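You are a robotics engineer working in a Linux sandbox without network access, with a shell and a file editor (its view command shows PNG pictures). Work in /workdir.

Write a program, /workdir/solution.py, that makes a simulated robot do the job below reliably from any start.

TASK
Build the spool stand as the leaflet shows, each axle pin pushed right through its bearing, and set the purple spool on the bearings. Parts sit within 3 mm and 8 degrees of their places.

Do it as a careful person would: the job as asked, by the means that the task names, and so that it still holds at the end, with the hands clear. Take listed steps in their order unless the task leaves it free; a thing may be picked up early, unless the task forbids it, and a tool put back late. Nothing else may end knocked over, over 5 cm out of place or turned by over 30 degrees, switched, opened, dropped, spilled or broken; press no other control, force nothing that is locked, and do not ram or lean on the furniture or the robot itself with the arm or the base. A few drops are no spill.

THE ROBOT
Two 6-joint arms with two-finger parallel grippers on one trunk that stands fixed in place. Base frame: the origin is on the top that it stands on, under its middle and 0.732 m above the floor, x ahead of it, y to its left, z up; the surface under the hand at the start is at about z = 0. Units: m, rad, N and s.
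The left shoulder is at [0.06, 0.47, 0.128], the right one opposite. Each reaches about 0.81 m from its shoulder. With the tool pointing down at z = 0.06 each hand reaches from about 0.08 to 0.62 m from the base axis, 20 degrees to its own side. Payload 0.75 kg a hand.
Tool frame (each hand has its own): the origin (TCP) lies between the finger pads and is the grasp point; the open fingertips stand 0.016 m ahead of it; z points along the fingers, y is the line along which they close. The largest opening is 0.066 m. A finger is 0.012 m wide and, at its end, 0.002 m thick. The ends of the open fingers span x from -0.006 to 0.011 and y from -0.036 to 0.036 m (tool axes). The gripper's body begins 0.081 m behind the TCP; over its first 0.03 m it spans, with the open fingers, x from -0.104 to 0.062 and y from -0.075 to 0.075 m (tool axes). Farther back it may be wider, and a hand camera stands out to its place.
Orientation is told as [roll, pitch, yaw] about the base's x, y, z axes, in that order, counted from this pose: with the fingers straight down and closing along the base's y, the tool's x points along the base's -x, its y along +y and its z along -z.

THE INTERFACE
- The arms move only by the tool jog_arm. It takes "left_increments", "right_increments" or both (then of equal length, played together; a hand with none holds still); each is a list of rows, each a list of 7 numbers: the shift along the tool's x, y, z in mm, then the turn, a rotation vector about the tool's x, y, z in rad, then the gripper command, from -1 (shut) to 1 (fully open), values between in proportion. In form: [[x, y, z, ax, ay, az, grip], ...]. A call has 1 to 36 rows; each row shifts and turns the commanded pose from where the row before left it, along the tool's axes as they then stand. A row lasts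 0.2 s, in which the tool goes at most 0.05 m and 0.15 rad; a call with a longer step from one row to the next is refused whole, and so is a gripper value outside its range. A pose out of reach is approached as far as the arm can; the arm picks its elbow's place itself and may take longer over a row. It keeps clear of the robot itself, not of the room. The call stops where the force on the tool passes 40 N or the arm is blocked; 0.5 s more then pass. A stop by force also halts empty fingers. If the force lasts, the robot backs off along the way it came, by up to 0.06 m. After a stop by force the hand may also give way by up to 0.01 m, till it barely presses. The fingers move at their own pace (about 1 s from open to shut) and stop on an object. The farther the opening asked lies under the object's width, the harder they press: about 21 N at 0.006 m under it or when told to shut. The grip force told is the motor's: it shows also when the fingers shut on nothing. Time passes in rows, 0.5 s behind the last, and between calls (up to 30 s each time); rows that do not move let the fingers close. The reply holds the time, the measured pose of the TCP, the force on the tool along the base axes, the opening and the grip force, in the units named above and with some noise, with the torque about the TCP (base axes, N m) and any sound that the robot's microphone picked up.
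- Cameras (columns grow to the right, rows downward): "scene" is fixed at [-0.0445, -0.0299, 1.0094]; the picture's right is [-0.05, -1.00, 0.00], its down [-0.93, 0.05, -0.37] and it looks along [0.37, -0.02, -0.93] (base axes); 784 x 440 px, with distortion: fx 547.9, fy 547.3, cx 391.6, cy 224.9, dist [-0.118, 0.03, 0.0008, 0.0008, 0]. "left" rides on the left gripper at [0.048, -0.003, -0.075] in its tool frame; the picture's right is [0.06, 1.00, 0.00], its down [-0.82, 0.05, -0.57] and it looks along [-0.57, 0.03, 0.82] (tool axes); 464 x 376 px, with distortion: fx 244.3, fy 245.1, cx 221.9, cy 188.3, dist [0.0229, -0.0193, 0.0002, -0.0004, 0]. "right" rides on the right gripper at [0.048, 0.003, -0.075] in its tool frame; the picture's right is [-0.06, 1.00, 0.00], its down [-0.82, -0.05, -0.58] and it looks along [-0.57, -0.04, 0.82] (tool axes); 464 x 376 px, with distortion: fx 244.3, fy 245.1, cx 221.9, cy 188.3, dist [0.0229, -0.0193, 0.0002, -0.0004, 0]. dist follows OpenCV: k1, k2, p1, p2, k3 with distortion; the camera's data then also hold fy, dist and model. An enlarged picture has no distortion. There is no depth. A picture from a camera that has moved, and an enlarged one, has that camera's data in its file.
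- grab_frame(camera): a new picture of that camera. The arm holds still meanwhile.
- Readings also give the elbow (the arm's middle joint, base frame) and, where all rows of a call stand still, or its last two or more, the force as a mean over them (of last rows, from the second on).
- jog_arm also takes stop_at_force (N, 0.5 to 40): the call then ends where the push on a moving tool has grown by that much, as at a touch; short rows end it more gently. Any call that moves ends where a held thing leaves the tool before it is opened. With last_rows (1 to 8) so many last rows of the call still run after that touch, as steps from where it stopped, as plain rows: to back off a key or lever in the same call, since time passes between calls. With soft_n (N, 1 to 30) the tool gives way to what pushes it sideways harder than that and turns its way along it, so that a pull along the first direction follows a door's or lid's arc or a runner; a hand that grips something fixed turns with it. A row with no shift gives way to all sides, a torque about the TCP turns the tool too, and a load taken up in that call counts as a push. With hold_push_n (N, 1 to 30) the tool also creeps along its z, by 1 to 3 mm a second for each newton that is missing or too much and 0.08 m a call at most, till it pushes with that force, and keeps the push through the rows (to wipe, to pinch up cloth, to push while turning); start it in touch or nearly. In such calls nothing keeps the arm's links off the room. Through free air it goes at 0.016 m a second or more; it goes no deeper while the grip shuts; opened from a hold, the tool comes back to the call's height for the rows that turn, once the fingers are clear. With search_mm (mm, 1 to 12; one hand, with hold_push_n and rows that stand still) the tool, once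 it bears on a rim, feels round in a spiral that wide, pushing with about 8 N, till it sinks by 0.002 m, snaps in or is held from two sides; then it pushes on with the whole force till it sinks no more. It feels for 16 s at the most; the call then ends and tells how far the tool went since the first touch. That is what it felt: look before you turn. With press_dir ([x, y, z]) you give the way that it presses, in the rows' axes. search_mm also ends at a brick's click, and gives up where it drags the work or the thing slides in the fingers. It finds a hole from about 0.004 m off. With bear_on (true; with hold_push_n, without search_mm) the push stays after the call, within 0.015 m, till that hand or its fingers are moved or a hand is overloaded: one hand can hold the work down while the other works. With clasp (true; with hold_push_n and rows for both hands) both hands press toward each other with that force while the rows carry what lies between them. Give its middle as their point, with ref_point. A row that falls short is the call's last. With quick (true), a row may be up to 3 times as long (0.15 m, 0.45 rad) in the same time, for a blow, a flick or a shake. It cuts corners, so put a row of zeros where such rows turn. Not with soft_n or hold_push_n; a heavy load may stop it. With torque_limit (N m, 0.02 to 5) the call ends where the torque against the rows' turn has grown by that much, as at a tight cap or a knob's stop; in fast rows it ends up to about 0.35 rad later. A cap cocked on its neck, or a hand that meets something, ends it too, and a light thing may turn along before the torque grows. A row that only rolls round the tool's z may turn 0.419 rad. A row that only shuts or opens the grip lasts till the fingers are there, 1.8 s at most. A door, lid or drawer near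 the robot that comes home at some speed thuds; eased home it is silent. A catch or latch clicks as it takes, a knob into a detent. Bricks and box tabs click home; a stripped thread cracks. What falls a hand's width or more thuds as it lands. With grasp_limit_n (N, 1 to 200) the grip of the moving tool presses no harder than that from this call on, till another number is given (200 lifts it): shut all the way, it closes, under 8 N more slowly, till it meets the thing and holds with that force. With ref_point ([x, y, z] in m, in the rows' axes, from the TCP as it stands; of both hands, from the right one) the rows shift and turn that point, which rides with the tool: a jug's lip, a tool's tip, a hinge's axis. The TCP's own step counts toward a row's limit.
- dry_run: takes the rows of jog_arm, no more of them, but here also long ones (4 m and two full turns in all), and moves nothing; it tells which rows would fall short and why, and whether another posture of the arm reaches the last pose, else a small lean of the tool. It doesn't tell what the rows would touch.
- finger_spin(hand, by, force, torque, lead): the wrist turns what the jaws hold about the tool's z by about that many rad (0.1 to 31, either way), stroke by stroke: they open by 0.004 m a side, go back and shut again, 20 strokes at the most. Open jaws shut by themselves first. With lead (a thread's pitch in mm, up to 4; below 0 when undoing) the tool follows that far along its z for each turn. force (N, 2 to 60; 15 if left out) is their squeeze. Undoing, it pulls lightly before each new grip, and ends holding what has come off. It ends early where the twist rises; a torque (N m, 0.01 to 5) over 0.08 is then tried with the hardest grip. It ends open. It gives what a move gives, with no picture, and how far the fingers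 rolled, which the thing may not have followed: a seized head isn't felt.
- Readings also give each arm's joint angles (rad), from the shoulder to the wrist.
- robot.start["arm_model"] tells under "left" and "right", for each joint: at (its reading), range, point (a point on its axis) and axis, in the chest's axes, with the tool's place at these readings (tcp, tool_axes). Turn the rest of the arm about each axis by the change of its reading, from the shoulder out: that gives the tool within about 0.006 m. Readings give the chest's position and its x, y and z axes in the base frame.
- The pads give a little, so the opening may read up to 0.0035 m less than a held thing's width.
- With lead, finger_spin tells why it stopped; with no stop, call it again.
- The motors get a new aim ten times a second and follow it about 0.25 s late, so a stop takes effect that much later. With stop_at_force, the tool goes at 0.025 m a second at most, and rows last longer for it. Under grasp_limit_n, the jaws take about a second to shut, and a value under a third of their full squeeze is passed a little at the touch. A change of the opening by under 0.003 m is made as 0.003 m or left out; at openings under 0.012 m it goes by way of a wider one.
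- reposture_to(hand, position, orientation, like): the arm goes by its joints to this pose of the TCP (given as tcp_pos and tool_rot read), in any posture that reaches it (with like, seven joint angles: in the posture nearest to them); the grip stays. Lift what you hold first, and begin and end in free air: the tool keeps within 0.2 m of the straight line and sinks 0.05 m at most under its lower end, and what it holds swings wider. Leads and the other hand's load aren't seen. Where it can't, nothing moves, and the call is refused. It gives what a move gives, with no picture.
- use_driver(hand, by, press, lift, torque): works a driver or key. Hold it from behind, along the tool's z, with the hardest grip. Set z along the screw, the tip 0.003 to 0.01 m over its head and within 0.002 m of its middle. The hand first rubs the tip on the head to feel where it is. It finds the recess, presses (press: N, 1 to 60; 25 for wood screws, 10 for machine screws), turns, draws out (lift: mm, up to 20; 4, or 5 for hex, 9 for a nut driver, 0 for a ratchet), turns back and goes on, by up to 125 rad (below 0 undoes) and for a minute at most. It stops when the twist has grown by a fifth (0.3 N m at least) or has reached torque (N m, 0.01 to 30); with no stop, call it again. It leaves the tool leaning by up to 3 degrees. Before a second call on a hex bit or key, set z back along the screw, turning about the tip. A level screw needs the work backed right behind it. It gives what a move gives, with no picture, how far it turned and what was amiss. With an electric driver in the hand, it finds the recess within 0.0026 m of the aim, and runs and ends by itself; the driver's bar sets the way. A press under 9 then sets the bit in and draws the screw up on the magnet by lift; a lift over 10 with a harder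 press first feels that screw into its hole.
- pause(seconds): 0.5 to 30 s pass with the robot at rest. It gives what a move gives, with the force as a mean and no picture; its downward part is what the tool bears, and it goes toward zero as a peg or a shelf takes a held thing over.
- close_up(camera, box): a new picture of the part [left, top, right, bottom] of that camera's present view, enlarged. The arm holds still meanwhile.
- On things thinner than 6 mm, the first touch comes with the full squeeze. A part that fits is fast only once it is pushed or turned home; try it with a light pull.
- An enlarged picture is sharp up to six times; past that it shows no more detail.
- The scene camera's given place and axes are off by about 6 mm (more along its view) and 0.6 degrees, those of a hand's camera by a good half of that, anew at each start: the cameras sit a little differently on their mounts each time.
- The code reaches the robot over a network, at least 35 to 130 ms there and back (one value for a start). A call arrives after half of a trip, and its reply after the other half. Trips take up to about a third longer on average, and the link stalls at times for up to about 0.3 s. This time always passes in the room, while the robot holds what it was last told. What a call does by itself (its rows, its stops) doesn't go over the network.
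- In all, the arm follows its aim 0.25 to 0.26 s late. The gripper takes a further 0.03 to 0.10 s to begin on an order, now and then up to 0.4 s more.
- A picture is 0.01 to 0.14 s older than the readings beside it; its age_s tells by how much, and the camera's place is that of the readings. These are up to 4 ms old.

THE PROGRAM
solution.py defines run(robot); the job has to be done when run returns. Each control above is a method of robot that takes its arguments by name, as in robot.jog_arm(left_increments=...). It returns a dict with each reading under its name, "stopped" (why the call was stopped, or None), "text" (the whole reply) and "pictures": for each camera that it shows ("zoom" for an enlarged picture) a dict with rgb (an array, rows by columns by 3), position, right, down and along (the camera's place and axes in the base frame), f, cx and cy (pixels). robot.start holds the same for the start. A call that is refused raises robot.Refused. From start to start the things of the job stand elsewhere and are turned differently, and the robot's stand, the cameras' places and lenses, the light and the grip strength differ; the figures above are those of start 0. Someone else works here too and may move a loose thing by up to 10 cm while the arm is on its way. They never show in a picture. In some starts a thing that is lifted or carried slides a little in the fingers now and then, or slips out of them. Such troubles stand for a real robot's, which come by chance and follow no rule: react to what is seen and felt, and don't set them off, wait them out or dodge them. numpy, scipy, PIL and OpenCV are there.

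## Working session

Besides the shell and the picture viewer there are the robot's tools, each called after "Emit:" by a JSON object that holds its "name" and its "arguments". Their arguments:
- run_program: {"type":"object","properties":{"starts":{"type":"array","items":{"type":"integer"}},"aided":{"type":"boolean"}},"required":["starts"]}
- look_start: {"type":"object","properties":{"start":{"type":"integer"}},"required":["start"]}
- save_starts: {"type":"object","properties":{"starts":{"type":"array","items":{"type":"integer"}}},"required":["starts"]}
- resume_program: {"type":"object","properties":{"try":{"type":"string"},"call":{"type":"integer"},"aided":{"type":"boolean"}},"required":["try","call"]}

Start 0 reads:
t: 0.0
left_tcp_pos: [0.3262, 0.3008, 0.303]
left_tool_rot: [0.004, 0.002, 0.002]
left_wrist_force: [0.5, -0.1, -1.0]
left_ft_torque: [0.02, -0.02, 0.01]
left_width: 0.0659
left_grasp_force: 0.0
left_joint angles: [0.567, -0.115, 0.0, 1.452, -0.002, 1.81, 0.567]
left_elbow: [0.081, 0.4571, 0.4332]
right_tcp_pos: [0.3961, -0.4703, 0.2047]
right_tool_rot: [0.004, 0.009, -0.005]
right_wrist_force: [0.2, -0.6, -0.3]
right_ft_torque: [-0.01, 0.0, 0.01]
right_width: 0.0659
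right_grasp_force: 0.0
right_joint angles: [-0.002, -0.068, 0.0, 1.728, 0.003, 1.491, 0.002]
right_elbow: [0.099, -0.4699, 0.431]
chest position: [-0.0, -0.0, 0.128]
chest axes: [[1.0, 0.0, 0.0], [0.0, 1.0, 0.0], [0.0, 0.0, 1.0]]
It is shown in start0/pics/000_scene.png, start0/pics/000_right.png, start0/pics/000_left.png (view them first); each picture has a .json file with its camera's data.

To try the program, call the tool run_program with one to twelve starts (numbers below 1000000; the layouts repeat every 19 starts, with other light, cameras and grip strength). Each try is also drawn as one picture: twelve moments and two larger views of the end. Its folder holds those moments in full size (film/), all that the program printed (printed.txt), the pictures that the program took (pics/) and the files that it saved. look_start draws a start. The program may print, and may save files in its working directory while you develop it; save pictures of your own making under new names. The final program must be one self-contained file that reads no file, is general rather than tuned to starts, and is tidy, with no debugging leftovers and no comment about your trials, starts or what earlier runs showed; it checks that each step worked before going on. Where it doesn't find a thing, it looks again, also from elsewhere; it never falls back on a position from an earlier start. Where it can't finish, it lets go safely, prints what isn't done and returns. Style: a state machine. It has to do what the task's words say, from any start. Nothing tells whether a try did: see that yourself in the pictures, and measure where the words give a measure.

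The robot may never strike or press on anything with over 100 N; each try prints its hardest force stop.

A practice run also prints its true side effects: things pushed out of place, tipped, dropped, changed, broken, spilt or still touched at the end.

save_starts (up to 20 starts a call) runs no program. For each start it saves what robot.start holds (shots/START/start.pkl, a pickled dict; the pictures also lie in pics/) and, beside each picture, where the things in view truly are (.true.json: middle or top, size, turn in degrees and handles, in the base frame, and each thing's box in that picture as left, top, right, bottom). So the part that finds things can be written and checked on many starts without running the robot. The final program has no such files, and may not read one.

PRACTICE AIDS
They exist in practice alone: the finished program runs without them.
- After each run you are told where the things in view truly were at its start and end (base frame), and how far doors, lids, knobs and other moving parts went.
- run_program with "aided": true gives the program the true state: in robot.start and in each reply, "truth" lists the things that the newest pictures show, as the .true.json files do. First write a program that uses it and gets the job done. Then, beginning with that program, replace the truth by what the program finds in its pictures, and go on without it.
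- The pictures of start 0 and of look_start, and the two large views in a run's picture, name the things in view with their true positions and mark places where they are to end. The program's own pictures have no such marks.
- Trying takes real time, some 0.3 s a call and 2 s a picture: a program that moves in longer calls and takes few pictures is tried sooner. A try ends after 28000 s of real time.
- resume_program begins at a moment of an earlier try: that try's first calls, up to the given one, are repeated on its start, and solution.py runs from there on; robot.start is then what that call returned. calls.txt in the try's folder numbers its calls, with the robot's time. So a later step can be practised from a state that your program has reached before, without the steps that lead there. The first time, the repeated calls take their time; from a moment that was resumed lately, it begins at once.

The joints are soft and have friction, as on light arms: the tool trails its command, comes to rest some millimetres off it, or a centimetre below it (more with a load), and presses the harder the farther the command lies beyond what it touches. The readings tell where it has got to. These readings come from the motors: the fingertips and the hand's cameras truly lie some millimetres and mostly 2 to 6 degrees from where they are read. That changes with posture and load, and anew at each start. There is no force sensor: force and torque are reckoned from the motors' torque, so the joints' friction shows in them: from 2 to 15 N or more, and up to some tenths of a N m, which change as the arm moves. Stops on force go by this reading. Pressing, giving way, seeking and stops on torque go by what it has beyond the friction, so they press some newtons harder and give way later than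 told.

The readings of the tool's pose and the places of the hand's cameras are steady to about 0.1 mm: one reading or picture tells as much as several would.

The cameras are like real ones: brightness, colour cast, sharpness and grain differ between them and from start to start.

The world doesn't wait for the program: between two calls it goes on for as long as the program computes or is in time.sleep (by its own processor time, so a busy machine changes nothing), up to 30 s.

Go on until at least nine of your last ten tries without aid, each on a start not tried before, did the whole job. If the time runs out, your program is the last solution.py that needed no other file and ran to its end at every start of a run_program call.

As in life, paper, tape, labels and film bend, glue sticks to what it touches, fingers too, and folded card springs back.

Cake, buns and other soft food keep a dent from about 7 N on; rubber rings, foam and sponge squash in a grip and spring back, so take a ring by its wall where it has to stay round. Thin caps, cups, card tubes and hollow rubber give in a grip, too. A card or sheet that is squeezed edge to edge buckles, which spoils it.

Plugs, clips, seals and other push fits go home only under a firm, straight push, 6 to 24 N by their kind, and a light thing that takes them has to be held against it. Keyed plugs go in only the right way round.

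```bash
cd /workdir; ls -laR . | head -50; cat start0/pics/*.json; nproc; free -g; python3 -V
```

```text
.:
total 16
drwxr-xr-x  4 agent agent 4096 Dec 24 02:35 .
drwxr-xr-x 22 root  root  4096 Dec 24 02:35 ..
drwxr-xr-x  2 agent agent 4096 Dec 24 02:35 pics
drwxr-xr-x  3 agent agent 4096 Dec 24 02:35 start0

./pics:
total 8
drwxr-xr-x 2 agent agent 4096 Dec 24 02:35 .
drwxr-xr-x 4 agent agent 4096 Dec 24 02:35 ..

./start0:
total 12
drwxr-xr-x 3 agent agent 4096 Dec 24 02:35 .
drwxr-xr-x 4 agent agent 4096 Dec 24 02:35 ..
drwxr-xr-x 2 agent agent 4096 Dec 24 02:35 pics

./start0/pics:
total 904
drwxr-xr-x 2 agent agent   4096 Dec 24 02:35 .
drwxr-xr-x 3 agent agent   4096 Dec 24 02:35 ..
-rw-r--r-- 1 agent agent    276 Jan  1  1970 000_left.json
-rw-r--r-- 1 agent agent 275107 Jan  1  1970 000_left.png
-rw-r--r-- 1 agent agent    278 Jan  1  1970 000_right.json
-rw-r--r-- 1 agent agent 190672 Jan  1  1970 000_right.png
-rw-r--r-- 1 agent agent    276 Jan  1  1970 000_scene.json
-rw-r--r-- 1 agent agent 430882 Jan  1  1970 000_scene.png
{"position": [0.278, 0.2977, 0.3773], "right": [-0.0604, 0.9982, 0.0019], "down": [0.8178, 0.0484, 0.5735], "along": [0.5724, 0.0361, -0.8192], "f": 244.3, "cx": 221.9, "cy": 188.3, "fy": 245.1, "dist": [0.0229, -0.0193, 0.0002, -0.0004, 0], "model": "radial", "age_s": 0.044}{"position": [0.3486, -0.4667, 0.28], "right": [0.0662, 0.9978, -0.0003], "down": [0.8208, -0.0543, 0.5686], "along": [0.5673, -0.0379, -0.8226], "f": 244.3, "cx": 221.9, "cy": 188.3, "fy": 245.1, "dist": [0.0229, -0.0193, 0.0002, -0.0004, 0], "model": "radial", "age_s": 0.032}{"position": [-0.0445, -0.0299, 1.0094], "right": [-0.0504, -0.9987, 0.0], "down": [-0.9275, 0.0468, -0.3708], "along": [0.3703, -0.0187, -0.9287], "f": 547.9, "cx": 391.6, "cy": 224.9, "fy":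 547.3, "dist": [-0.118, 0.03, 0.0008, 0.0008, 0], "model": "radial", "age_s": 0.048}2
               total        used        free      shared  buff/cache   available
Mem:               3           0           3           0           0           3
Swap:              0           0           0
Python 3.13.15
```

View /workdir/start0/pics/000_scene.png

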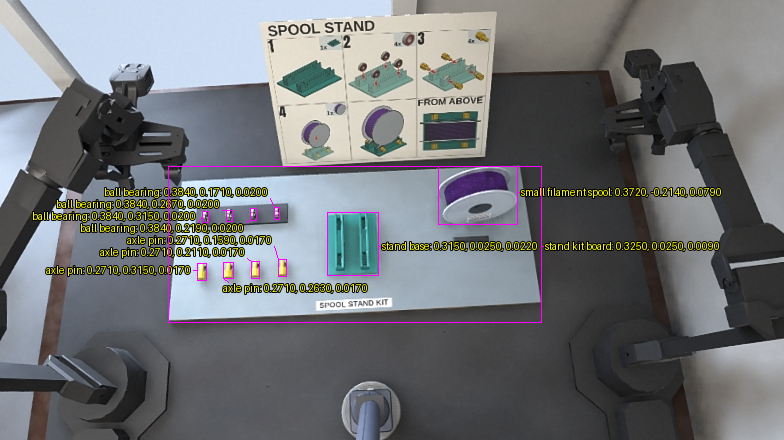

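View /workdir/start0/pics/000_right.png

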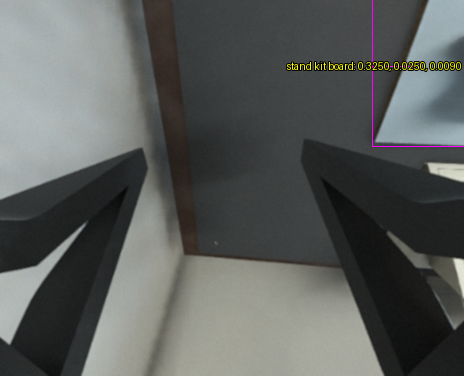

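View /workdir/start0/pics/000_left.png

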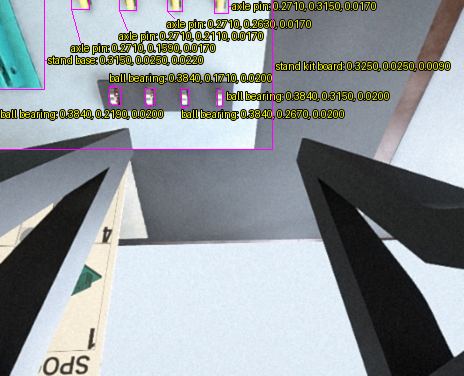

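Emit:
{"name": "save_starts", "arguments": {"starts": [0,1,2,3,4,5,6,7,8,9,10,11,12,13,14,15,16,17,18]}}

```text
shots/0: start.pkl, pics/000_scene.true.json, pics/000_right.true.json, pics/000_left.true.json
shots/1: start.pkl, pics/000_scene.true.json, pics/000_right.true.json, pics/000_left.true.json
shots/2: start.pkl, pics/000_scene.true.json, pics/000_right.true.json, pics/000_left.true.json
shots/3: start.pkl, pics/000_scene.true.json, pics/000_right.true.json, pics/000_left.true.json
shots/4: start.pkl, pics/000_scene.true.json, pics/000_right.true.json, pics/000_left.true.json
shots/5: start.pkl, pics/000_scene.true.json, pics/000_right.true.json, pics/000_left.true.json
shots/6: start.pkl, pics/000_scene.true.json, pics/000_right.true.json, pics/000_left.true.json
shots/7: start.pkl, pics/000_scene.true.json, pics/000_right.true.json, pics/000_left.true.json
shots/8: start.pkl, pics/000_scene.true.json, pics/000_right.true.json, pics/000_left.true.json
shots/9: start.pkl, pics/000_scene.true.json, pics/000_right.true.json, pics/000_left.true.json
shots/10: start.pkl, pics/000_scene.true.json, pics/000_right.true.json, pics/000_left.true.json
shots/11: start.pkl, pics/000_scene.true.json, pics/000_right.true.json, pics/000_left.true.json
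shots/12: start.pkl, pics/000_scene.true.json, pics/000_right.true.json, pics/000_left.true.json
shots/13: start.pkl, pics/000_scene.true.json, pics/000_right.true.json, pics/000_left.true.json
shots/14: start.pkl, pics/000_scene.true.json, pics/000_right.true.json, pics/000_left.true.json
shots/15: start.pkl, pics/000_scene.true.json, pics/000_right.true.json, pics/000_left.true.json
shots/16: start.pkl, pics/000_scene.true.json, pics/000_right.true.json, pics/000_left.true.json
shots/17: start.pkl, pics/000_scene.true.json, pics/000_right.true.json, pics/000_left.true.json
shots/18: start.pkl, pics/000_scene.true.json, pics/000_right.true.json, pics/000_left.true.json
```

```bash
cd /workdir; ls shots/0 shots/0/pics; cat shots/0/pics/000_scene.true.json; echo; python3 -c "
import pickle
d=pickle.load(open('shots/0/start.pkl','rb'))
for k,v in d.items():
    if k=='pictures':
        for c,p in v.items(): print(c,{a:(b.shape if hasattr(b,'shape') and a=='rgb' else b) for a,b in p.items()})
    else: print(k,v)
"; pip list 2>/dev/null
```

```text
shots/0:
pics
start.pkl

shots/0/pics:
000_left.json
000_left.png
000_left.true.json
000_right.json
000_right.png
000_right.true.json
000_scene.json
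000_scene.png
000_scene.true.json
{"time_s": 0.0, "things": [{"name": "ball bearing", "centre": [0.384, 0.315, 0.02], "size": [0.022, 0.022, 0.007], "yaw": 0.0, "tilt": 90, "foot_top_z": [0.008, 0.032], "box": [202, 211, 208, 222]}, {"name": "axle pin", "centre": [0.271, 0.315, 0.017], "size": [0.015, 0.015, 0.031], "yaw": -90.0, "tilt": 90, "foot_top_z": [0.009, 0.024], "box": [197, 263, 206, 280]}, {"name": "ball bearing", "centre": [0.384, 0.267, 0.02], "size": [0.022, 0.022, 0.007], "yaw": 0.0, "tilt": 90, "foot_top_z": [0.008, 0.032], "box": [226, 210, 232, 221]}, {"name": "axle pin", "centre": [0.271, 0.263, 0.017], "size": [0.015, 0.015, 0.031], "yaw": -90.0, "tilt": 90, "foot_top_z": [0.009, 0.024], "box": [223, 262, 233, 278]}, {"name": "ball bearing", "centre": [0.384, 0.219, 0.02], "size": [0.022, 0.022, 0.007], "yaw": 0.0, "tilt": 90, "foot_top_z": [0.008, 0.032], "box": [250, 208, 256, 220]}, {"name": "axle pin", "centre": [0.271, 0.211, 0.017], "size": [0.015, 0.015, 0.031], "yaw": -90.0, "tilt": 90, "foot_top_z": [0.009, 0.024], "box": [251, 261, 259, 278]}, {"name": "ball bearing", "centre": [0.384, 0.171, 0.02], "size": [0.022, 0.022, 0.007], "yaw": 0.0, "tilt": 90, "foot_top_z": [0.008, 0.032], "box": [274, 207, 279, 219]}, {"name": "axle pin", "centre": [0.271, 0.159, 0.017], "size": [0.015, 0.015, 0.031], "yaw": -90.0, "tilt": 90, "foot_top_z": [0.009, 0.024], "box": [278, 259, 286, 276]}, {"name": "small filament spool", "centre": [0.372, -0.214, 0.079], "size": [0.05, 0.14, 0.14], "yaw": 7.0, "tilt": 6, "foot_top_z": [0.002, 0.155], "box": [438, 166, 517, 224]}, {"name": "stand base", "centre": [0.315, 0.025, 0.022], "size": [0.096, 0.124, 0.026], "yaw": -90.0, "tilt": 0, "foot_top_z": [0.009, 0.035], "box": [327, 212, 378, 275]}, {"name": "stand kit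 board", "centre": [0.325, 0.025, 0.009], "size": [0.7, 0.29, 0.017], "yaw": -90.0, "tilt": 0, "foot_top_z": [0.0, 0.017], "box": [168, 166, 541, 322]}]}
stopped None
text t: 0.0
left_tcp_pos: [0.3262, 0.3008, 0.303]
left_tool_rot: [0.004, 0.002, 0.002]
left_wrist_force: [0.5, -0.1, -1.0]
left_ft_torque: [0.02, -0.02, 0.01]
left_width: 0.0659
left_grasp_force: 0.0
left_joint angles: [0.567, -0.115, 0.0, 1.452, -0.002, 1.81, 0.567]
left_elbow: [0.081, 0.4571, 0.4332]
right_tcp_pos: [0.3961, -0.4703, 0.2047]
right_tool_rot: [0.004, 0.009, -0.005]
right_wrist_force: [0.2, -0.6, -0.3]
right_ft_torque: [-0.01, 0.0, 0.01]
right_width: 0.0659
right_grasp_force: 0.0
right_joint angles: [-0.002, -0.068, 0.0, 1.728, 0.003, 1.491, 0.002]
right_elbow: [0.099, -0.4699, 0.431]
chest position: [-0.0, -0.0, 0.128]
chest axes: [[1.0, 0.0, 0.0], [0.0, 1.0, 0.0], [0.0, 0.0, 1.0]]
t 0.0
left_tcp_pos [0.3262, 0.3008, 0.303]
left_tool_rot [0.004, 0.002, 0.002]
left_wrist_force [0.5, -0.1, -1.0]
left_ft_torque [0.02, -0.02, 0.01]
left_width 0.0659
left_grasp_force 0.0
left_joint angles [0.567, -0.115, 0.0, 1.452, -0.002, 1.81, 0.567]
left_elbow [0.081, 0.4571, 0.4332]
right_tcp_pos [0.3961, -0.4703, 0.2047]
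right_tool_rot [0.004, 0.009, -0.005]
right_wrist_force [0.2, -0.6, -0.3]
right_ft_torque [-0.01, 0.0, 0.01]
right_width 0.0659
right_grasp_force 0.0
right_joint angles [-0.002, -0.068, 0.0, 1.728, 0.003, 1.491, 0.002]
right_elbow [0.099, -0.4699, 0.431]
chest position [-0.0, -0.0, 0.128]
chest axes [[1.0, 0.0, 0.0], [0.0, 1.0, 0.0], [0.0, 0.0, 1.0]]
scene {'position': array([-0.0445, -0.0299,  1.0094]), 'right': array([-0.0504, -0.9987,  0.    ]), 'down': array([-0.9275,  0.0468, -0.3708]), 'along': array([ 0.3703, -0.0187, -0.9287]), 'f': 547.9, 'cx': 391.6, 'cy': 224.9, 'fy': 547.3, 'dist': array([-0.118 ,  0.03  ,  0.0008,  0.0008,  0.    ]), 'model': 'radial', 'age_s': 0.048, 'rgb': (440, 784, 3)}
right {'position': array([ 0.3486, -0.4667,  0.28  ]), 'right': array([ 6.620e-02,  9.978e-01, -3.000e-04]), 'down': array([ 0.8208, -0.0543,  0.5686]), 'along': array([ 0.5673, -0.0379, -0.8226]), 'f': 244.3, 'cx': 221.9, 'cy': 188.3, 'fy': 245.1, 'dist': array([ 0.0229, -0.0193,  0.0002, -0.0004,  0.    ]), 'model': 'radial', 'age_s': 0.032, 'rgb': (376, 464, 3)}
left {'position': array([0.278 , 0.2977, 0.3773]), 'right': array([-0.0604,  0.9982,  0.0019]), 'down': array([0.8178, 0.0484, 0.5735]), 'along': array([ 0.5724,  0.0361, -0.8192]), 'f': 244.3, 'cx': 221.9, 'cy': 188.3, 'fy': 245.1, 'dist': array([ 0.0229, -0.0193,  0.0002, -0.0004,  0.    ]), 'model': 'radial', 'age_s': 0.044, 'rgb': (376, 464, 3)}
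arm_model {'left': {'at': [0.56706, -0.11537, 0.0, 1.45159, -0.00175, 1.81026, 0.56758], 'range': [[-3.05433, 3.05433], [-1.81514, 1.22173], [0.0, 0.0], [0.03491, 3.10669], [-3.05433, 3.05433], [-1.8326, 2.19911], [-3.05433, 3.05433]], 'point': [[0.06, 0.47, -0.048], [0.06, 0.47, 0.0], [0.06, 0.47, 0.0], [0.0808, 0.4568, 0.3049], [0.2448, 0.3523, 0.3514], [0.3269, 0.3, 0.3746], [0.3265, 0.3004, 0.2699]], 'axis': [[0.0, 0.0, -1.0], [0.5372, 0.8435, 0.0], [0.0, 0.0, 0.0], [0.5372, 0.8435, 0.0], [-0.8204, 0.5225, -0.2324], [0.5369, 0.8437, 0.0017], [0.0032, -0.0041, 1.0]], 'slides': [False, False, False, False, False, False, False], 'tcp': [0.3263, 0.3008, 0.1749], 'tool_axes': [[-1.0, -0.0016, 0.0024], [-0.0016, 1.0, 0.0041], [-0.0025, 0.0041, -1.0]]}, 'right': {'at': [-0.00244, -0.06772, 0.0, 1.72805, 0.00262, 1.49051, 0.00175], 'range': [[-3.05433, 3.05433], [-1.81514, 1.22173], [0.0, 0.0], [0.03491, 3.10669], [-3.05433, 3.05433], [-1.8326, 2.19911], [-3.05433, 3.05433]], 'point': [[0.06, -0.47, -0.048], [0.06, -0.47, 0.0], [0.06, -0.47, 0.0], [0.0991, -0.4701, 0.3034], [0.2983, -0.4706, 0.2855], [0.3979, -0.4708, 0.2765], [0.3969, -0.4705, 0.1718]], 'axis': [[0.0, 0.0, 1.0], [0.0024, 1.0, 0.0], [0.0, 0.0, 0.0], [0.0024, 1.0, 0.0], [0.996, -0.0024, -0.0895], [0.0027, 1.0, 0.0026], [-0.0093, 0.0027, -1.0]], 'slides': [False, False, False, False, False, False, False], 'tcp': [0.3961, -0.4703, 0.0768], 'tool_axes': [[-1.0, 0.0052, 0.0085], [0.0052, 1.0, 0.0026], [-0.0085, 0.0027, -1.0]]}}
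```

```bash
cd /workdir; python3 -c "
import json,pickle
for s in range(19):
    t=json.load(open(f'shots/{s}/pics/000_scene.true.json'))
    d=pickle.load(open(f'shots/{s}/start.pkl','rb'))
    print(s, d['left_tcp_pos'], d['right_tcp_pos'], d['pictures']['scene']['position'], d['pictures']['scene']['f'],d['pictures']['left']['f'],d['pictures']['right']['f'], d['chest position'])
    for o in sorted(t['things'],key=lambda o:o['name']): print('    ',o['name'],o['centre'],o['size'],o['yaw'],o['tilt'],o['foot_top_z'])
"
python3 -c "
from PIL import Image
ims=[Image.open(f'shots/{s}/pics/000_scene.png') for s in range(19)]
for k in range(0,19,6):
    W=Image.new('RGB',(784*2,440*3))
    for i,im in enumerate(ims[k:k+6]): W.paste(im,((i%2)*784,(i//2)*440))
    W.save(f'/tmp/m{k}.png')
"
```

```text
0 [0.3262, 0.3008, 0.303] [0.3961, -0.4703, 0.2047] [-0.0445 -0.0299  1.0094] 547.9 244.3 244.3 [-0.0, -0.0, 0.128]
     axle pin [0.271, 0.315, 0.017] [0.015, 0.015, 0.031] -90.0 90 [0.009, 0.024]
     axle pin [0.271, 0.263, 0.017] [0.015, 0.015, 0.031] -90.0 90 [0.009, 0.024]
     axle pin [0.271, 0.211, 0.017] [0.015, 0.015, 0.031] -90.0 90 [0.009, 0.024]
     axle pin [0.271, 0.159, 0.017] [0.015, 0.015, 0.031] -90.0 90 [0.009, 0.024]
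     ball bearing [0.384, 0.315, 0.02] [0.022, 0.022, 0.007] 0.0 90 [0.008, 0.032]
     ball bearing [0.384, 0.267, 0.02] [0.022, 0.022, 0.007] 0.0 90 [0.008, 0.032]
     ball bearing [0.384, 0.219, 0.02] [0.022, 0.022, 0.007] 0.0 90 [0.008, 0.032]
     ball bearing [0.384, 0.171, 0.02] [0.022, 0.022, 0.007] 0.0 90 [0.008, 0.032]
     small filament spool [0.372, -0.214, 0.079] [0.05, 0.14, 0.14] 7.0 6 [0.002, 0.155]
     stand base [0.315, 0.025, 0.022] [0.096, 0.124, 0.026] -90.0 0 [0.009, 0.035]
     stand kit board [0.325, 0.025, 0.009] [0.7, 0.29, 0.017] -90.0 0 [0.0, 0.017]
1 [0.3991, 0.4432, 0.285] [0.3961, -0.4699, 0.2047] [-0.1554  0.0385  1.0856] 547.9 244.3 244.3 [0.0001, 0.0001, 0.1279]
     axle pin [0.171, 0.315, 0.017] [0.015, 0.015, 0.031] -90.0 90 [0.009, 0.024]
     axle pin [0.171, 0.263, 0.017] [0.015, 0.015, 0.031] -90.0 90 [0.009, 0.024]
     axle pin [0.171, 0.211, 0.017] [0.015, 0.015, 0.031] -90.0 90 [0.009, 0.024]
     axle pin [0.171, 0.159, 0.017] [0.015, 0.015, 0.031] -90.0 90 [0.009, 0.024]
     ball bearing [0.284, 0.315, 0.02] [0.022, 0.022, 0.007] 0.0 90 [0.008, 0.032]
     ball bearing [0.284, 0.267, 0.02] [0.022, 0.022, 0.007] 0.0 90 [0.008, 0.032]
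     ball bearing [0.284, 0.219, 0.02] [0.022, 0.022, 0.007] 0.0 90 [0.008, 0.032]
     ball bearing [0.284, 0.171, 0.02] [0.022, 0.022, 0.007] 0.0 90 [0.008, 0.032]
     small filament spool [0.272, -0.284, 0.079] [0.05, 0.14, 0.14] -26.0 6 [0.002, 0.155]
2 [0.3737, 0.3153, 0.2505] [0.35, -0.0561, 0.2198] [0.007  0.2439 0.9029] 540.8 244.3 244.3 [0.0001, 0.0001, 0.128]
     axle pin [0.221, 0.265, 0.017] [0.015, 0.015, 0.031] -90.0 90 [0.009, 0.024]
     axle pin [0.221, 0.213, 0.017] [0.015, 0.015, 0.031] -90.0 90 [0.009, 0.024]
     axle pin [0.221, 0.161, 0.017] [0.015, 0.015, 0.031] -90.0 90 [0.009, 0.024]
     axle pin [0.221, 0.109, 0.017] [0.015, 0.015, 0.031] -90.0 90 [0.009, 0.024]
     ball bearing [0.333, 0.265, 0.02] [0.022, 0.022, 0.007] 0.0 90 [0.008, 0.032]
     ball bearing [0.333, 0.217, 0.02] [0.022, 0.022, 0.007] 0.0 90 [0.008, 0.032]
     ball bearing [0.333, 0.169, 0.02] [0.022, 0.022, 0.007] 0.0 90 [0.008, 0.032]
     ball bearing [0.334, 0.121, 0.02] [0.022, 0.022, 0.007] 0.0 90 [0.008, 0.032]
     small filament spool [0.286, -0.176, 0.079] [0.05, 0.14, 0.14] 127.0 0 [0.009, 0.149]
     spool stand leaflet [0.539, -0.011, 0.133] [0.42, 0.193, 0.265] -90.0 0 [0.0, 0.265]
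     stand base [0.265, -0.025, 0.022] [0.096, 0.124, 0.026] -90.0 0 [0.009, 0.035]
     stand kit board [0.275, -0.025, 0.009] [0.7, 0.29, 0.017] -90.0 0 [0.0, 0.017]
3 [0.2958, 0.3853, 0.2833] [0.2897, -0.0065, 0.2207] [-0.2116  0.0338  1.2982] 547.9 244.3 244.3 [0.0001, 0.0001, 0.128]
     axle pin [0.171, 0.315, 0.017] [0.015, 0.015, 0.031] -90.0 90 [0.009, 0.024]
     axle pin [0.171, 0.263, 0.017] [0.015, 0.015, 0.031] -90.0 90 [0.009, 0.024]
     axle pin [0.171, 0.211, 0.017] [0.015, 0.015, 0.031] -90.0 90 [0.009, 0.024]
     axle pin [0.171, 0.159, 0.017] [0.015, 0.015, 0.031] -90.0 90 [0.009, 0.024]
     ball bearing [0.284, 0.315, 0.02] [0.022, 0.022, 0.007] 0.0 90 [0.008, 0.032]
     ball bearing [0.284, 0.267, 0.02] [0.022, 0.022, 0.007] 0.0 90 [0.008, 0.032]
     ball bearing [0.284, 0.219, 0.02] [0.022, 0.022, 0.007] 0.0 90 [0.008, 0.032]
     ball bearing [0.284, 0.171, 0.02] [0.022, 0.022, 0.007] 0.0 90 [0.008, 0.032]
     small filament spool [0.227, -0.233, 0.079] [0.05, 0.14, 0.14] 8.0 6 [0.002, 0.155]
     spool stand leaflet [0.489, 0.025, 0.133] [0.42, 0.193, 0.265] -90.0 0 [0.0, 0.265]
     stand base [0.215, 0.025, 0.022] [0.096, 0.124, 0.026] -90.0 0 [0.009, 0.035]
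     stand kit board [0.225, 0.025, 0.009] [0.7, 0.29, 0.017] -90.0 0 [0.0, 0.017]
4 [0.3591, 0.3354, 0.2518] [0.3531, -0.0344, 0.2197] [-0.0261 -0.0749  0.9347] 485.0 244.3 244.3 [0.0, -0.0, 0.1279]
     axle pin [0.171, 0.265, 0.017] [0.015, 0.015, 0.031] -90.0 90 [0.009, 0.024]
     axle pin [0.171, 0.213, 0.017] [0.015, 0.015, 0.031] -90.0 90 [0.009, 0.024]
     axle pin [0.171, 0.161, 0.017] [0.015, 0.015, 0.031] -90.0 90 [0.009, 0.024]
     axle pin [0.171, 0.109, 0.017] [0.015, 0.015, 0.031] -90.0 90 [0.009, 0.024]
     ball bearing [0.284, 0.265, 0.02] [0.022, 0.022, 0.007] 0.0 90 [0.008, 0.032]
     ball bearing [0.284, 0.217, 0.02] [0.022, 0.022, 0.007] 0.0 90 [0.008, 0.032]
     ball bearing [0.284, 0.169, 0.02] [0.022, 0.022, 0.007] 0.0 90 [0.008, 0.032]
     ball bearing [0.284, 0.121, 0.02] [0.022, 0.022, 0.007] 0.0 90 [0.008, 0.032]
     small filament spool [0.226, -0.191, 0.079] [0.05, 0.14, 0.14] -97.0 0 [0.009, 0.149]
     spool stand leaflet [0.495, 0.014, 0.133] [0.42, 0.193, 0.265] -89.0 0 [0.0, 0.265]
     stand base [0.215, -0.025, 0.022] [0.096, 0.124, 0.026] -90.0 0 [0.009, 0.035]
     stand kit board [0.225, -0.025, 0.009] [0.7, 0.29, 0.017] -90.0 0 [0.0, 0.017]
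5 [0.2961, 0.1947, 0.2851] [0.3473, -0.0696, 0.2208] [-0.1311 -0.2378  1.2745] 547.9 244.3 244.3 [0.0001, 0.0, 0.1279]
     axle pin [0.271, 0.265, 0.017] [0.015, 0.015, 0.031] -90.0 90 [0.009, 0.024]
     axle pin [0.271, 0.213, 0.017] [0.015, 0.015, 0.031] -90.0 90 [0.009, 0.024]
     axle pin [0.271, 0.161, 0.017] [0.015, 0.015, 0.031] -90.0 90 [0.009, 0.024]
     axle pin [0.271, 0.109, 0.017] [0.015, 0.015, 0.031] -90.0 90 [0.009, 0.024]
     ball bearing [0.384, 0.265, 0.02] [0.022, 0.022, 0.007] 0.0 90 [0.008, 0.032]
     ball bearing [0.384, 0.217, 0.02] [0.022, 0.022, 0.007] 0.0 90 [0.008, 0.032]
     ball bearing [0.384, 0.169, 0.02] [0.022, 0.022, 0.007] 0.0 90 [0.008, 0.032]
     ball bearing [0.384, 0.121, 0.02] [0.022, 0.022, 0.007] 0.0 90 [0.008, 0.032]
     small filament spool [0.348, -0.339, 0.079] [0.05, 0.14, 0.14] 66.0 6 [0.002, 0.155]
     spool stand leaflet [0.595, 0.07, 0.133] [0.42, 0.193, 0.265] -89.0 0 [0.0, 0.265]
     stand base [0.315, -0.025, 0.022] [0.096, 0.124, 0.026] -90.0 0 [0.009, 0.035]
     stand kit board [0.325, -0.025, 0.009] [0.7, 0.29, 0.017] -90.0 0 [0.0, 0.017]
6 [0.3329, 0.2538, 0.282] [0.2898, -0.0064, 0.2204] [ 0.0799 -0.1108  0.9281] 543.4 244.3 244.3 [0.0, 0.0, 0.128]
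     axle pin [0.221, 0.265, 0.017] [0.015, 0.015, 0.031] -90.0 90 [0.009, 0.024]
     axle pin [0.221, 0.213, 0.017] [0.015, 0.015, 0.031] -90.0 90 [0.009, 0.024]
     axle pin [0.221, 0.161, 0.017] [0.015, 0.015, 0.031] -90.0 90 [0.009, 0.024]
     axle pin [0.221, 0.109, 0.017] [0.015, 0.015, 0.031] -90.0 90 [0.009, 0.024]
     ball bearing [0.333, 0.265, 0.02] [0.022, 0.022, 0.007] 0.0 90 [0.008, 0.032]
     ball bearing [0.333, 0.217, 0.02] [0.022, 0.022, 0.007] 0.0 90 [0.008, 0.032]
     ball bearing [0.333, 0.169, 0.02] [0.022, 0.022, 0.007] 0.0 90 [0.008, 0.032]
     ball bearing [0.334, 0.121, 0.02] [0.022, 0.022, 0.007] 0.0 90 [0.008, 0.032]
     small filament spool [0.313, -0.169, 0.079] [0.05, 0.14, 0.14] 165.0 0 [0.009, 0.149]
     spool stand leaflet [0.538, -0.01, 0.133] [0.42, 0.193, 0.265] -90.0 0 [0.0, 0.265]
     stand base [0.265, -0.025, 0.022] [0.096, 0.124, 0.026] -90.0 0 [0.009, 0.035]
     stand kit board [0.275, -0.025, 0.009] [0.7, 0.29, 0.017] -90.0 0 [0.0, 0.017]
7 [0.3141, 0.2771, 0.2808] [0.2899, -0.0046, 0.2197] [-0.1016  0.0175  1.2773] 547.9 244.3 244.3 [-0.0, -0.0, 0.128]
     axle pin [0.271, 0.315, 0.017] [0.015, 0.015, 0.031] -90.0 90 [0.009, 0.024]
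     axle pin [0.271, 0.263, 0.017] [0.015, 0.015, 0.031] -90.0 90 [0.009, 0.024]
     axle pin [0.271, 0.211, 0.017] [0.015, 0.015, 0.031] -90.0 90 [0.009, 0.024]
     axle pin [0.271, 0.159, 0.017] [0.015, 0.015, 0.031] -90.0 90 [0.009, 0.024]
     ball bearing [0.384, 0.315, 0.02] [0.022, 0.022, 0.007] 0.0 90 [0.008, 0.032]
     ball bearing [0.384, 0.267, 0.02] [0.022, 0.022, 0.007] 0.0 90 [0.008, 0.032]
     ball bearing [0.384, 0.219, 0.02] [0.022, 0.022, 0.007] 0.0 90 [0.008, 0.032]
     ball bearing [0.384, 0.171, 0.02] [0.022, 0.022, 0.007] 0.0 90 [0.008, 0.032]
     small filament spool [0.428, -0.22, 0.079] [0.05, 0.14, 0.14] 0.0 6 [0.002, 0.155]
     spool stand leaflet [0.595, 0.012, 0.133] [0.42, 0.193, 0.265] -92.0 0 [0.0, 0.265]
     stand base [0.315, 0.025, 0.022] [0.096, 0.124, 0.026] -90.0 0 [0.009, 0.035]
     stand kit board [0.325, 0.025, 0.009] [0.7, 0.29, 0.017] -90.0 0 [0.0, 0.017]
8 [0.3348, 0.3512, 0.2993] [0.3523, -0.0373, 0.2193] [-0.0564  0.1218  0.9496] 547.9 244.3 244.3 [-0.0001, -0.0, 0.128]
     axle pin [0.171, 0.265, 0.017] [0.015, 0.015, 0.031] -90.0 90 [0.009, 0.024]
     axle pin [0.171, 0.213, 0.017] [0.015, 0.015, 0.031] -90.0 90 [0.009, 0.024]
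     axle pin [0.171, 0.161, 0.017] [0.015, 0.015, 0.031] -90.0 90 [0.009, 0.024]
     axle pin [0.171, 0.109, 0.017] [0.015, 0.015, 0.031] -90.0 90 [0.009, 0.024]
     ball bearing [0.284, 0.265, 0.02] [0.022, 0.022, 0.007] 0.0 90 [0.008, 0.032]
     ball bearing [0.284, 0.217, 0.02] [0.022, 0.022, 0.007] 0.0 90 [0.008, 0.032]
     ball bearing [0.284, 0.169, 0.02] [0.022, 0.022, 0.007] 0.0 90 [0.008, 0.032]
     ball bearing [0.284, 0.121, 0.02] [0.022, 0.022, 0.007] 0.0 90 [0.008, 0.032]
     small filament spool [0.23, -0.191, 0.079] [0.05, 0.14, 0.14] 61.0 0 [0.009, 0.149]
     spool stand leaflet [0.491, 0.016, 0.133] [0.42, 0.193, 0.265] -89.0 0 [0.0, 0.265]
     stand base [0.215, -0.025, 0.022] [0.096, 0.124, 0.026] -90.0 0 [0.009, 0.035]
     stand kit board [0.225, -0.025, 0.009] [0.7, 0.29, 0.017] -90.0 0 [0.0, 0.017]
9 [0.3385, 0.2461, 0.2226] [0.3473, -0.0677, 0.2206] [0.023  0.2564 0.9079] 528.3 244.3 244.3 [-0.0001, -0.0, 0.1281]
     axle pin [0.221, 0.265, 0.017] [0.015, 0.015, 0.031] -90.0 90 [0.009, 0.024]
     axle pin [0.221, 0.213, 0.017] [0.015, 0.015, 0.031] -90.0 90 [0.009, 0.024]
     axle pin [0.221, 0.161, 0.017] [0.015, 0.015, 0.031] -90.0 90 [0.009, 0.024]
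     axle pin [0.221, 0.109, 0.017] [0.015, 0.015, 0.031] -90.0 90 [0.009, 0.024]
     ball bearing [0.333, 0.265, 0.02] [0.022, 0.022, 0.007] 0.0 90 [0.008, 0.032]
     ball bearing [0.333, 0.217, 0.02] [0.022, 0.022, 0.007] 0.0 90 [0.008, 0.032]
     ball bearing [0.333, 0.169, 0.02] [0.022, 0.022, 0.007] 0.0 90 [0.008, 0.032]
     ball bearing [0.334, 0.121, 0.02] [0.022, 0.022, 0.007] 0.0 90 [0.008, 0.032]
     small filament spool [0.289, -0.156, 0.079] [0.05, 0.14, 0.14] 85.0 6 [0.002, 0.155]
     spool stand leaflet [0.542, -0.017, 0.133] [0.42, 0.193, 0.265] -91.0 0 [0.0, 0.265]
     stand base [0.265, -0.025, 0.022] [0.096, 0.124, 0.026] -90.0 0 [0.009, 0.035]
     stand kit board [0.275, -0.025, 0.009] [0.7, 0.29, 0.017] -90.0 0 [0.0, 0.017]
10 [0.3415, 0.4666, 0.2547] [0.3957, -0.4696, 0.2048] [-0.0277 -0.1431  1.0856] 547.9 244.3 244.3 [0.0, 0.0001, 0.1283]
     axle pin [0.221, 0.315, 0.017] [0.015, 0.015, 0.031] -90.0 90 [0.009, 0.024]
     axle pin [0.221, 0.263, 0.017] [0.015, 0.015, 0.031] -90.0 90 [0.009, 0.024]
     axle pin [0.221, 0.211, 0.017] [0.015, 0.015, 0.031] -90.0 90 [0.009, 0.024]
     axle pin [0.221, 0.159, 0.017] [0.015, 0.015, 0.031] -90.0 90 [0.009, 0.024]
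     ball bearing [0.334, 0.315, 0.02] [0.022, 0.022, 0.007] 0.0 90 [0.008, 0.032]
     ball bearing [0.334, 0.267, 0.02] [0.022, 0.022, 0.007] 0.0 90 [0.008, 0.032]
     ball bearing [0.334, 0.219, 0.02] [0.022, 0.022, 0.007] 0.0 90 [0.008, 0.032]
     ball bearing [0.334, 0.171, 0.02] [0.022, 0.022, 0.007] 0.0 90 [0.008, 0.032]
     small filament spool [0.274, -0.1, 0.079] [0.05, 0.14, 0.14] 104.0 6 [0.002, 0.155]
11 [0.3507, 0.2279, 0.2224] [0.3459, -0.0753, 0.2207] [ 0.0302 -0.2222  1.2482] 547.9 244.3 244.3 [-0.0, -0.0002, 0.128]
     axle pin [0.321, 0.265, 0.017] [0.015, 0.015, 0.031] -90.0 90 [0.009, 0.024]
     axle pin [0.321, 0.213, 0.017] [0.015, 0.015, 0.031] -90.0 90 [0.009, 0.024]
     axle pin [0.321, 0.161, 0.017] [0.015, 0.015, 0.031] -90.0 90 [0.009, 0.024]
     axle pin [0.321, 0.109, 0.017] [0.015, 0.015, 0.031] -90.0 90 [0.009, 0.024]
     ball bearing [0.433, 0.265, 0.02] [0.022, 0.022, 0.007] 0.0 90 [0.008, 0.032]
     ball bearing [0.433, 0.217, 0.02] [0.022, 0.022, 0.007] 0.0 90 [0.008, 0.032]
     ball bearing [0.433, 0.169, 0.02] [0.022, 0.022, 0.007] 0.0 90 [0.008, 0.032]
     ball bearing [0.434, 0.121, 0.02] [0.022, 0.022, 0.007] 0.0 90 [0.008, 0.032]
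     small filament spool [0.477, -0.122, 0.079] [0.05, 0.14, 0.14] 174.0 0 [0.009, 0.149]
     spool stand leaflet [0.637, -0.024, 0.133] [0.42, 0.193, 0.265] -90.0 0 [0.0, 0.265]
     stand base [0.365, -0.025, 0.022] [0.096, 0.124, 0.026] -90.0 0 [0.009, 0.035]
     stand kit board [0.375, -0.025, 0.009] [0.7, 0.29, 0.017] -90.0 0 [0.0, 0.017]
12 [0.3405, 0.2436, 0.2223] [0.2901, -0.0114, 0.221] [-0.2442  0.4694  0.6517] 537.7 244.3 244.3 [0.0, 0.0, 0.128]
     axle pin [0.171, 0.265, 0.017] [0.015, 0.015, 0.031] -90.0 90 [0.009, 0.024]
     axle pin [0.171, 0.213, 0.017] [0.015, 0.015, 0.031] -90.0 90 [0.009, 0.024]
     axle pin [0.171, 0.161, 0.017] [0.015, 0.015, 0.031] -90.0 90 [0.009, 0.024]
     axle pin [0.171, 0.109, 0.017] [0.015, 0.015, 0.031] -90.0 90 [0.009, 0.024]
     ball bearing [0.284, 0.265, 0.02] [0.022, 0.022, 0.007] 0.0 90 [0.008, 0.032]
     ball bearing [0.284, 0.217, 0.02] [0.022, 0.022, 0.007] 0.0 90 [0.008, 0.032]
     ball bearing [0.284, 0.169, 0.02] [0.022, 0.022, 0.007] 0.0 90 [0.008, 0.032]
     ball bearing [0.284, 0.121, 0.02] [0.022, 0.022, 0.007] 0.0 90 [0.008, 0.032]
     small filament spool [0.194, -0.322, 0.079] [0.05, 0.14, 0.14] -171.0 1 [0.008, 0.151]
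     spool stand leaflet [0.498, -0.042, 0.133] [0.42, 0.193, 0.265] -89.0 0 [0.0, 0.265]
     stand base [0.215, -0.025, 0.022] [0.096, 0.124, 0.026] -90.0 0 [0.009, 0.035]
     stand kit board [0.225, -0.025, 0.009] [0.7, 0.29, 0.017] -90.0 0 [0.0, 0.017]
13 [0.3081, 0.175, 0.2734] [0.3502, -0.054, 0.2196] [ 0.1556 -0.081   0.9475] 529.4 244.3 244.3 [-0.0, 0.0001, 0.1282]
     axle pin [0.321, 0.265, 0.017] [0.015, 0.015, 0.031] -90.0 90 [0.009, 0.024]
     axle pin [0.321, 0.213, 0.017] [0.015, 0.015, 0.031] -90.0 90 [0.009, 0.024]
     axle pin [0.321, 0.161, 0.017] [0.015, 0.015, 0.031] -90.0 90 [0.009, 0.024]
     axle pin [0.321, 0.109, 0.017] [0.015, 0.015, 0.031] -90.0 90 [0.009, 0.024]
     ball bearing [0.434, 0.265, 0.02] [0.022, 0.022, 0.007] 0.0 90 [0.008, 0.032]
     ball bearing [0.434, 0.217, 0.02] [0.022, 0.022, 0.007] 0.0 90 [0.008, 0.032]
     ball bearing [0.434, 0.169, 0.02] [0.022, 0.022, 0.007] 0.0 90 [0.008, 0.032]
     ball bearing [0.434, 0.121, 0.02] [0.022, 0.022, 0.007] 0.0 90 [0.008, 0.032]
     small filament spool [0.408, -0.193, 0.079] [0.05, 0.14, 0.14] -153.0 42 [-0.02, 0.178]
     spool stand leaflet [0.647, 0.028, 0.133] [0.42, 0.193, 0.265] -91.0 0 [0.0, 0.265]
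     stand base [0.365, -0.025, 0.022] [0.096, 0.124, 0.026] -90.0 0 [0.009, 0.035]
     stand kit board [0.375, -0.025, 0.009] [0.7, 0.29, 0.017] -90.0 0 [0.0, 0.017]
14 [0.3572, 0.346, 0.3092] [0.2875, -0.0405, 0.2481] [0.0716 0.0913 0.9591] 544.2 244.3 244.3 [0.0, -0.0001, 0.1282]
     axle pin [0.271, 0.315, 0.017] [0.015, 0.015, 0.031] -90.0 90 [0.009, 0.024]
     axle pin [0.271, 0.263, 0.017] [0.015, 0.015, 0.031] -90.0 90 [0.009, 0.024]
     axle pin [0.271, 0.211, 0.017] [0.015, 0.015, 0.031] -90.0 90 [0.009, 0.024]
     axle pin [0.271, 0.159, 0.017] [0.015, 0.015, 0.031] -90.0 90 [0.009, 0.024]
     ball bearing [0.384, 0.315, 0.02] [0.022, 0.022, 0.007] 0.0 90 [0.008, 0.032]
     ball bearing [0.384, 0.267, 0.02] [0.022, 0.022, 0.007] 0.0 90 [0.008, 0.032]
     ball bearing [0.384, 0.219, 0.02] [0.022, 0.022, 0.007] 0.0 90 [0.008, 0.032]
     ball bearing [0.384, 0.171, 0.02] [0.022, 0.022, 0.007] 0.0 90 [0.008, 0.032]
     small filament spool [0.315, -0.224, 0.079] [0.05, 0.14, 0.14] -14.0 6 [0.002, 0.155]
     spool stand leaflet [0.592, -0.011, 0.133] [0.42, 0.193, 0.265] -89.0 0 [0.0, 0.265]
     stand base [0.315, 0.025, 0.022] [0.096, 0.124, 0.026] -90.0 0 [0.009, 0.035]
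     stand kit board [0.325, 0.025, 0.009] [0.7, 0.29, 0.017] -90.0 0 [0.0, 0.017]
15 [0.3816, 0.3067, 0.2469] [0.2895, -0.0152, 0.2204] [-0.2565  0.5688  0.4475] 546.4 244.3 244.3 [-0.0001, 0.0001, 0.1278]
     axle pin [0.221, 0.265, 0.017] [0.015, 0.015, 0.031] -90.0 90 [0.009, 0.024]
     axle pin [0.221, 0.213, 0.017] [0.015, 0.015, 0.031] -90.0 90 [0.009, 0.024]
     axle pin [0.221, 0.161, 0.017] [0.015, 0.015, 0.031] -90.0 90 [0.009, 0.024]
     axle pin [0.221, 0.109, 0.017] [0.015, 0.015, 0.031] -90.0 90 [0.009, 0.024]
     ball bearing [0.333, 0.265, 0.02] [0.022, 0.022, 0.007] 0.0 90 [0.008, 0.032]
     ball bearing [0.333, 0.217, 0.02] [0.022, 0.022, 0.007] 0.0 90 [0.008, 0.032]
     ball bearing [0.333, 0.169, 0.02] [0.022, 0.022, 0.007] 0.0 90 [0.008, 0.032]
     ball bearing [0.334, 0.121, 0.02] [0.022, 0.022, 0.007] 0.0 90 [0.008, 0.032]
     small filament spool [0.266, -0.231, 0.079] [0.05, 0.14, 0.14] -21.0 6 [0.002, 0.155]
     spool stand leaflet [0.54, -0.043, 0.133] [0.42, 0.193, 0.265] -91.0 0 [0.0, 0.265]
     stand base [0.265, -0.025, 0.022] [0.096, 0.124, 0.026] -90.0 0 [0.009, 0.035]
     stand kit board [0.275, -0.025, 0.009] [0.7, 0.29, 0.017] -90.0 0 [0.0, 0.017]
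16 [0.3427, 0.2407, 0.2675] [0.3498, -0.0568, 0.2198] [-0.0043 -0.4123  0.8126] 547.9 244.3 244.3 [0.0002, -0.0003, 0.128]
     axle pin [0.321, 0.315, 0.017] [0.015, 0.015, 0.031] -90.0 90 [0.009, 0.024]
     axle pin [0.321, 0.263, 0.017] [0.015, 0.015, 0.031] -90.0 90 [0.009, 0.024]
     axle pin [0.321, 0.211, 0.017] [0.015, 0.015, 0.031] -90.0 90 [0.009, 0.024]
     axle pin [0.321, 0.159, 0.017] [0.015, 0.015, 0.031] -90.0 90 [0.009, 0.024]
     ball bearing [0.434, 0.315, 0.02] [0.022, 0.022, 0.007] 0.0 90 [0.008, 0.032]
     ball bearing [0.434, 0.267, 0.02] [0.022, 0.022, 0.007] 0.0 90 [0.008, 0.032]
     ball bearing [0.434, 0.219, 0.02] [0.022, 0.022, 0.007] 0.0 90 [0.008, 0.032]
     ball bearing [0.434, 0.171, 0.02] [0.022, 0.022, 0.007] 0.0 90 [0.008, 0.032]
     small filament spool [0.378, -0.242, 0.079] [0.05, 0.14, 0.14] -161.0 6 [0.002, 0.155]
     spool stand leaflet [0.635, 0.041, 0.133] [0.42, 0.193, 0.265] -90.0 0 [0.0, 0.265]
     stand base [0.365, 0.025, 0.022] [0.096, 0.124, 0.026] -90.0 0 [0.009, 0.035]
     stand kit board [0.375, 0.025, 0.009] [0.7, 0.29, 0.017] -90.0 0 [0.0, 0.017]
17 [0.2811, 0.3722, 0.3472] [0.3957, -0.4702, 0.2038] [-0.1274  0.4442  0.8986] 479.1 244.3 244.3 [0.0, 0.0001, 0.1279]
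     axle pin [0.171, 0.315, 0.017] [0.015, 0.015, 0.031] -90.0 90 [0.009, 0.024]
     axle pin [0.171, 0.263, 0.017] [0.015, 0.015, 0.031] -90.0 90 [0.009, 0.024]
     axle pin [0.171, 0.211, 0.017] [0.015, 0.015, 0.031] -90.0 90 [0.009, 0.024]
     axle pin [0.171, 0.159, 0.017] [0.015, 0.015, 0.031] -90.0 90 [0.009, 0.024]
     ball bearing [0.284, 0.315, 0.02] [0.022, 0.022, 0.007] 0.0 90 [0.008, 0.032]
     ball bearing [0.284, 0.267, 0.02] [0.022, 0.022, 0.007] 0.0 90 [0.008, 0.032]
     ball bearing [0.284, 0.219, 0.02] [0.022, 0.022, 0.007] 0.0 90 [0.008, 0.032]
     ball bearing [0.284, 0.171, 0.02] [0.022, 0.022, 0.007] 0.0 90 [0.008, 0.032]
     small filament spool [0.27, -0.14, 0.079] [0.05, 0.14, 0.14] -14.0 0 [0.009, 0.149]
18 [0.291, 0.3011, 0.3239] [0.2901, -0.003, 0.2198] [-0.1335  0.4225  0.8286] 547.9 244.3 244.3 [0.0, -0.0001, 0.128]
     axle pin [0.171, 0.315, 0.017] [0.015, 0.015, 0.031] -90.0 90 [0.009, 0.024]
     axle pin [0.171, 0.263, 0.017] [0.015, 0.015, 0.031] -90.0 90 [0.009, 0.024]
     axle pin [0.171, 0.211, 0.017] [0.015, 0.015, 0.031] -90.0 90 [0.009, 0.024]
     axle pin [0.171, 0.159, 0.017] [0.015, 0.015, 0.031] -90.0 90 [0.009, 0.024]
     ball bearing [0.284, 0.315, 0.02] [0.022, 0.022, 0.007] 0.0 90 [0.008, 0.032]
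     ball bearing [0.284, 0.267, 0.02] [0.022, 0.022, 0.007] 0.0 90 [0.008, 0.032]
     ball bearing [0.284, 0.219, 0.02] [0.022, 0.022, 0.007] 0.0 90 [0.008, 0.032]
     ball bearing [0.284, 0.171, 0.02] [0.022, 0.022, 0.007] 0.0 90 [0.008, 0.032]
     small filament spool [0.32, -0.239, 0.079] [0.05, 0.14, 0.14] -83.0 6 [0.002, 0.155]
     spool stand leaflet [0.494, 0.023, 0.133] [0.42, 0.193, 0.265] -91.0 0 [0.0, 0.265]
     stand base [0.215, 0.025, 0.022] [0.096, 0.124, 0.026] -90.0 0 [0.009, 0.035]
     stand kit board [0.225, 0.025, 0.009] [0.7, 0.29, 0.017] -90.0 0 [0.0, 0.017]
```

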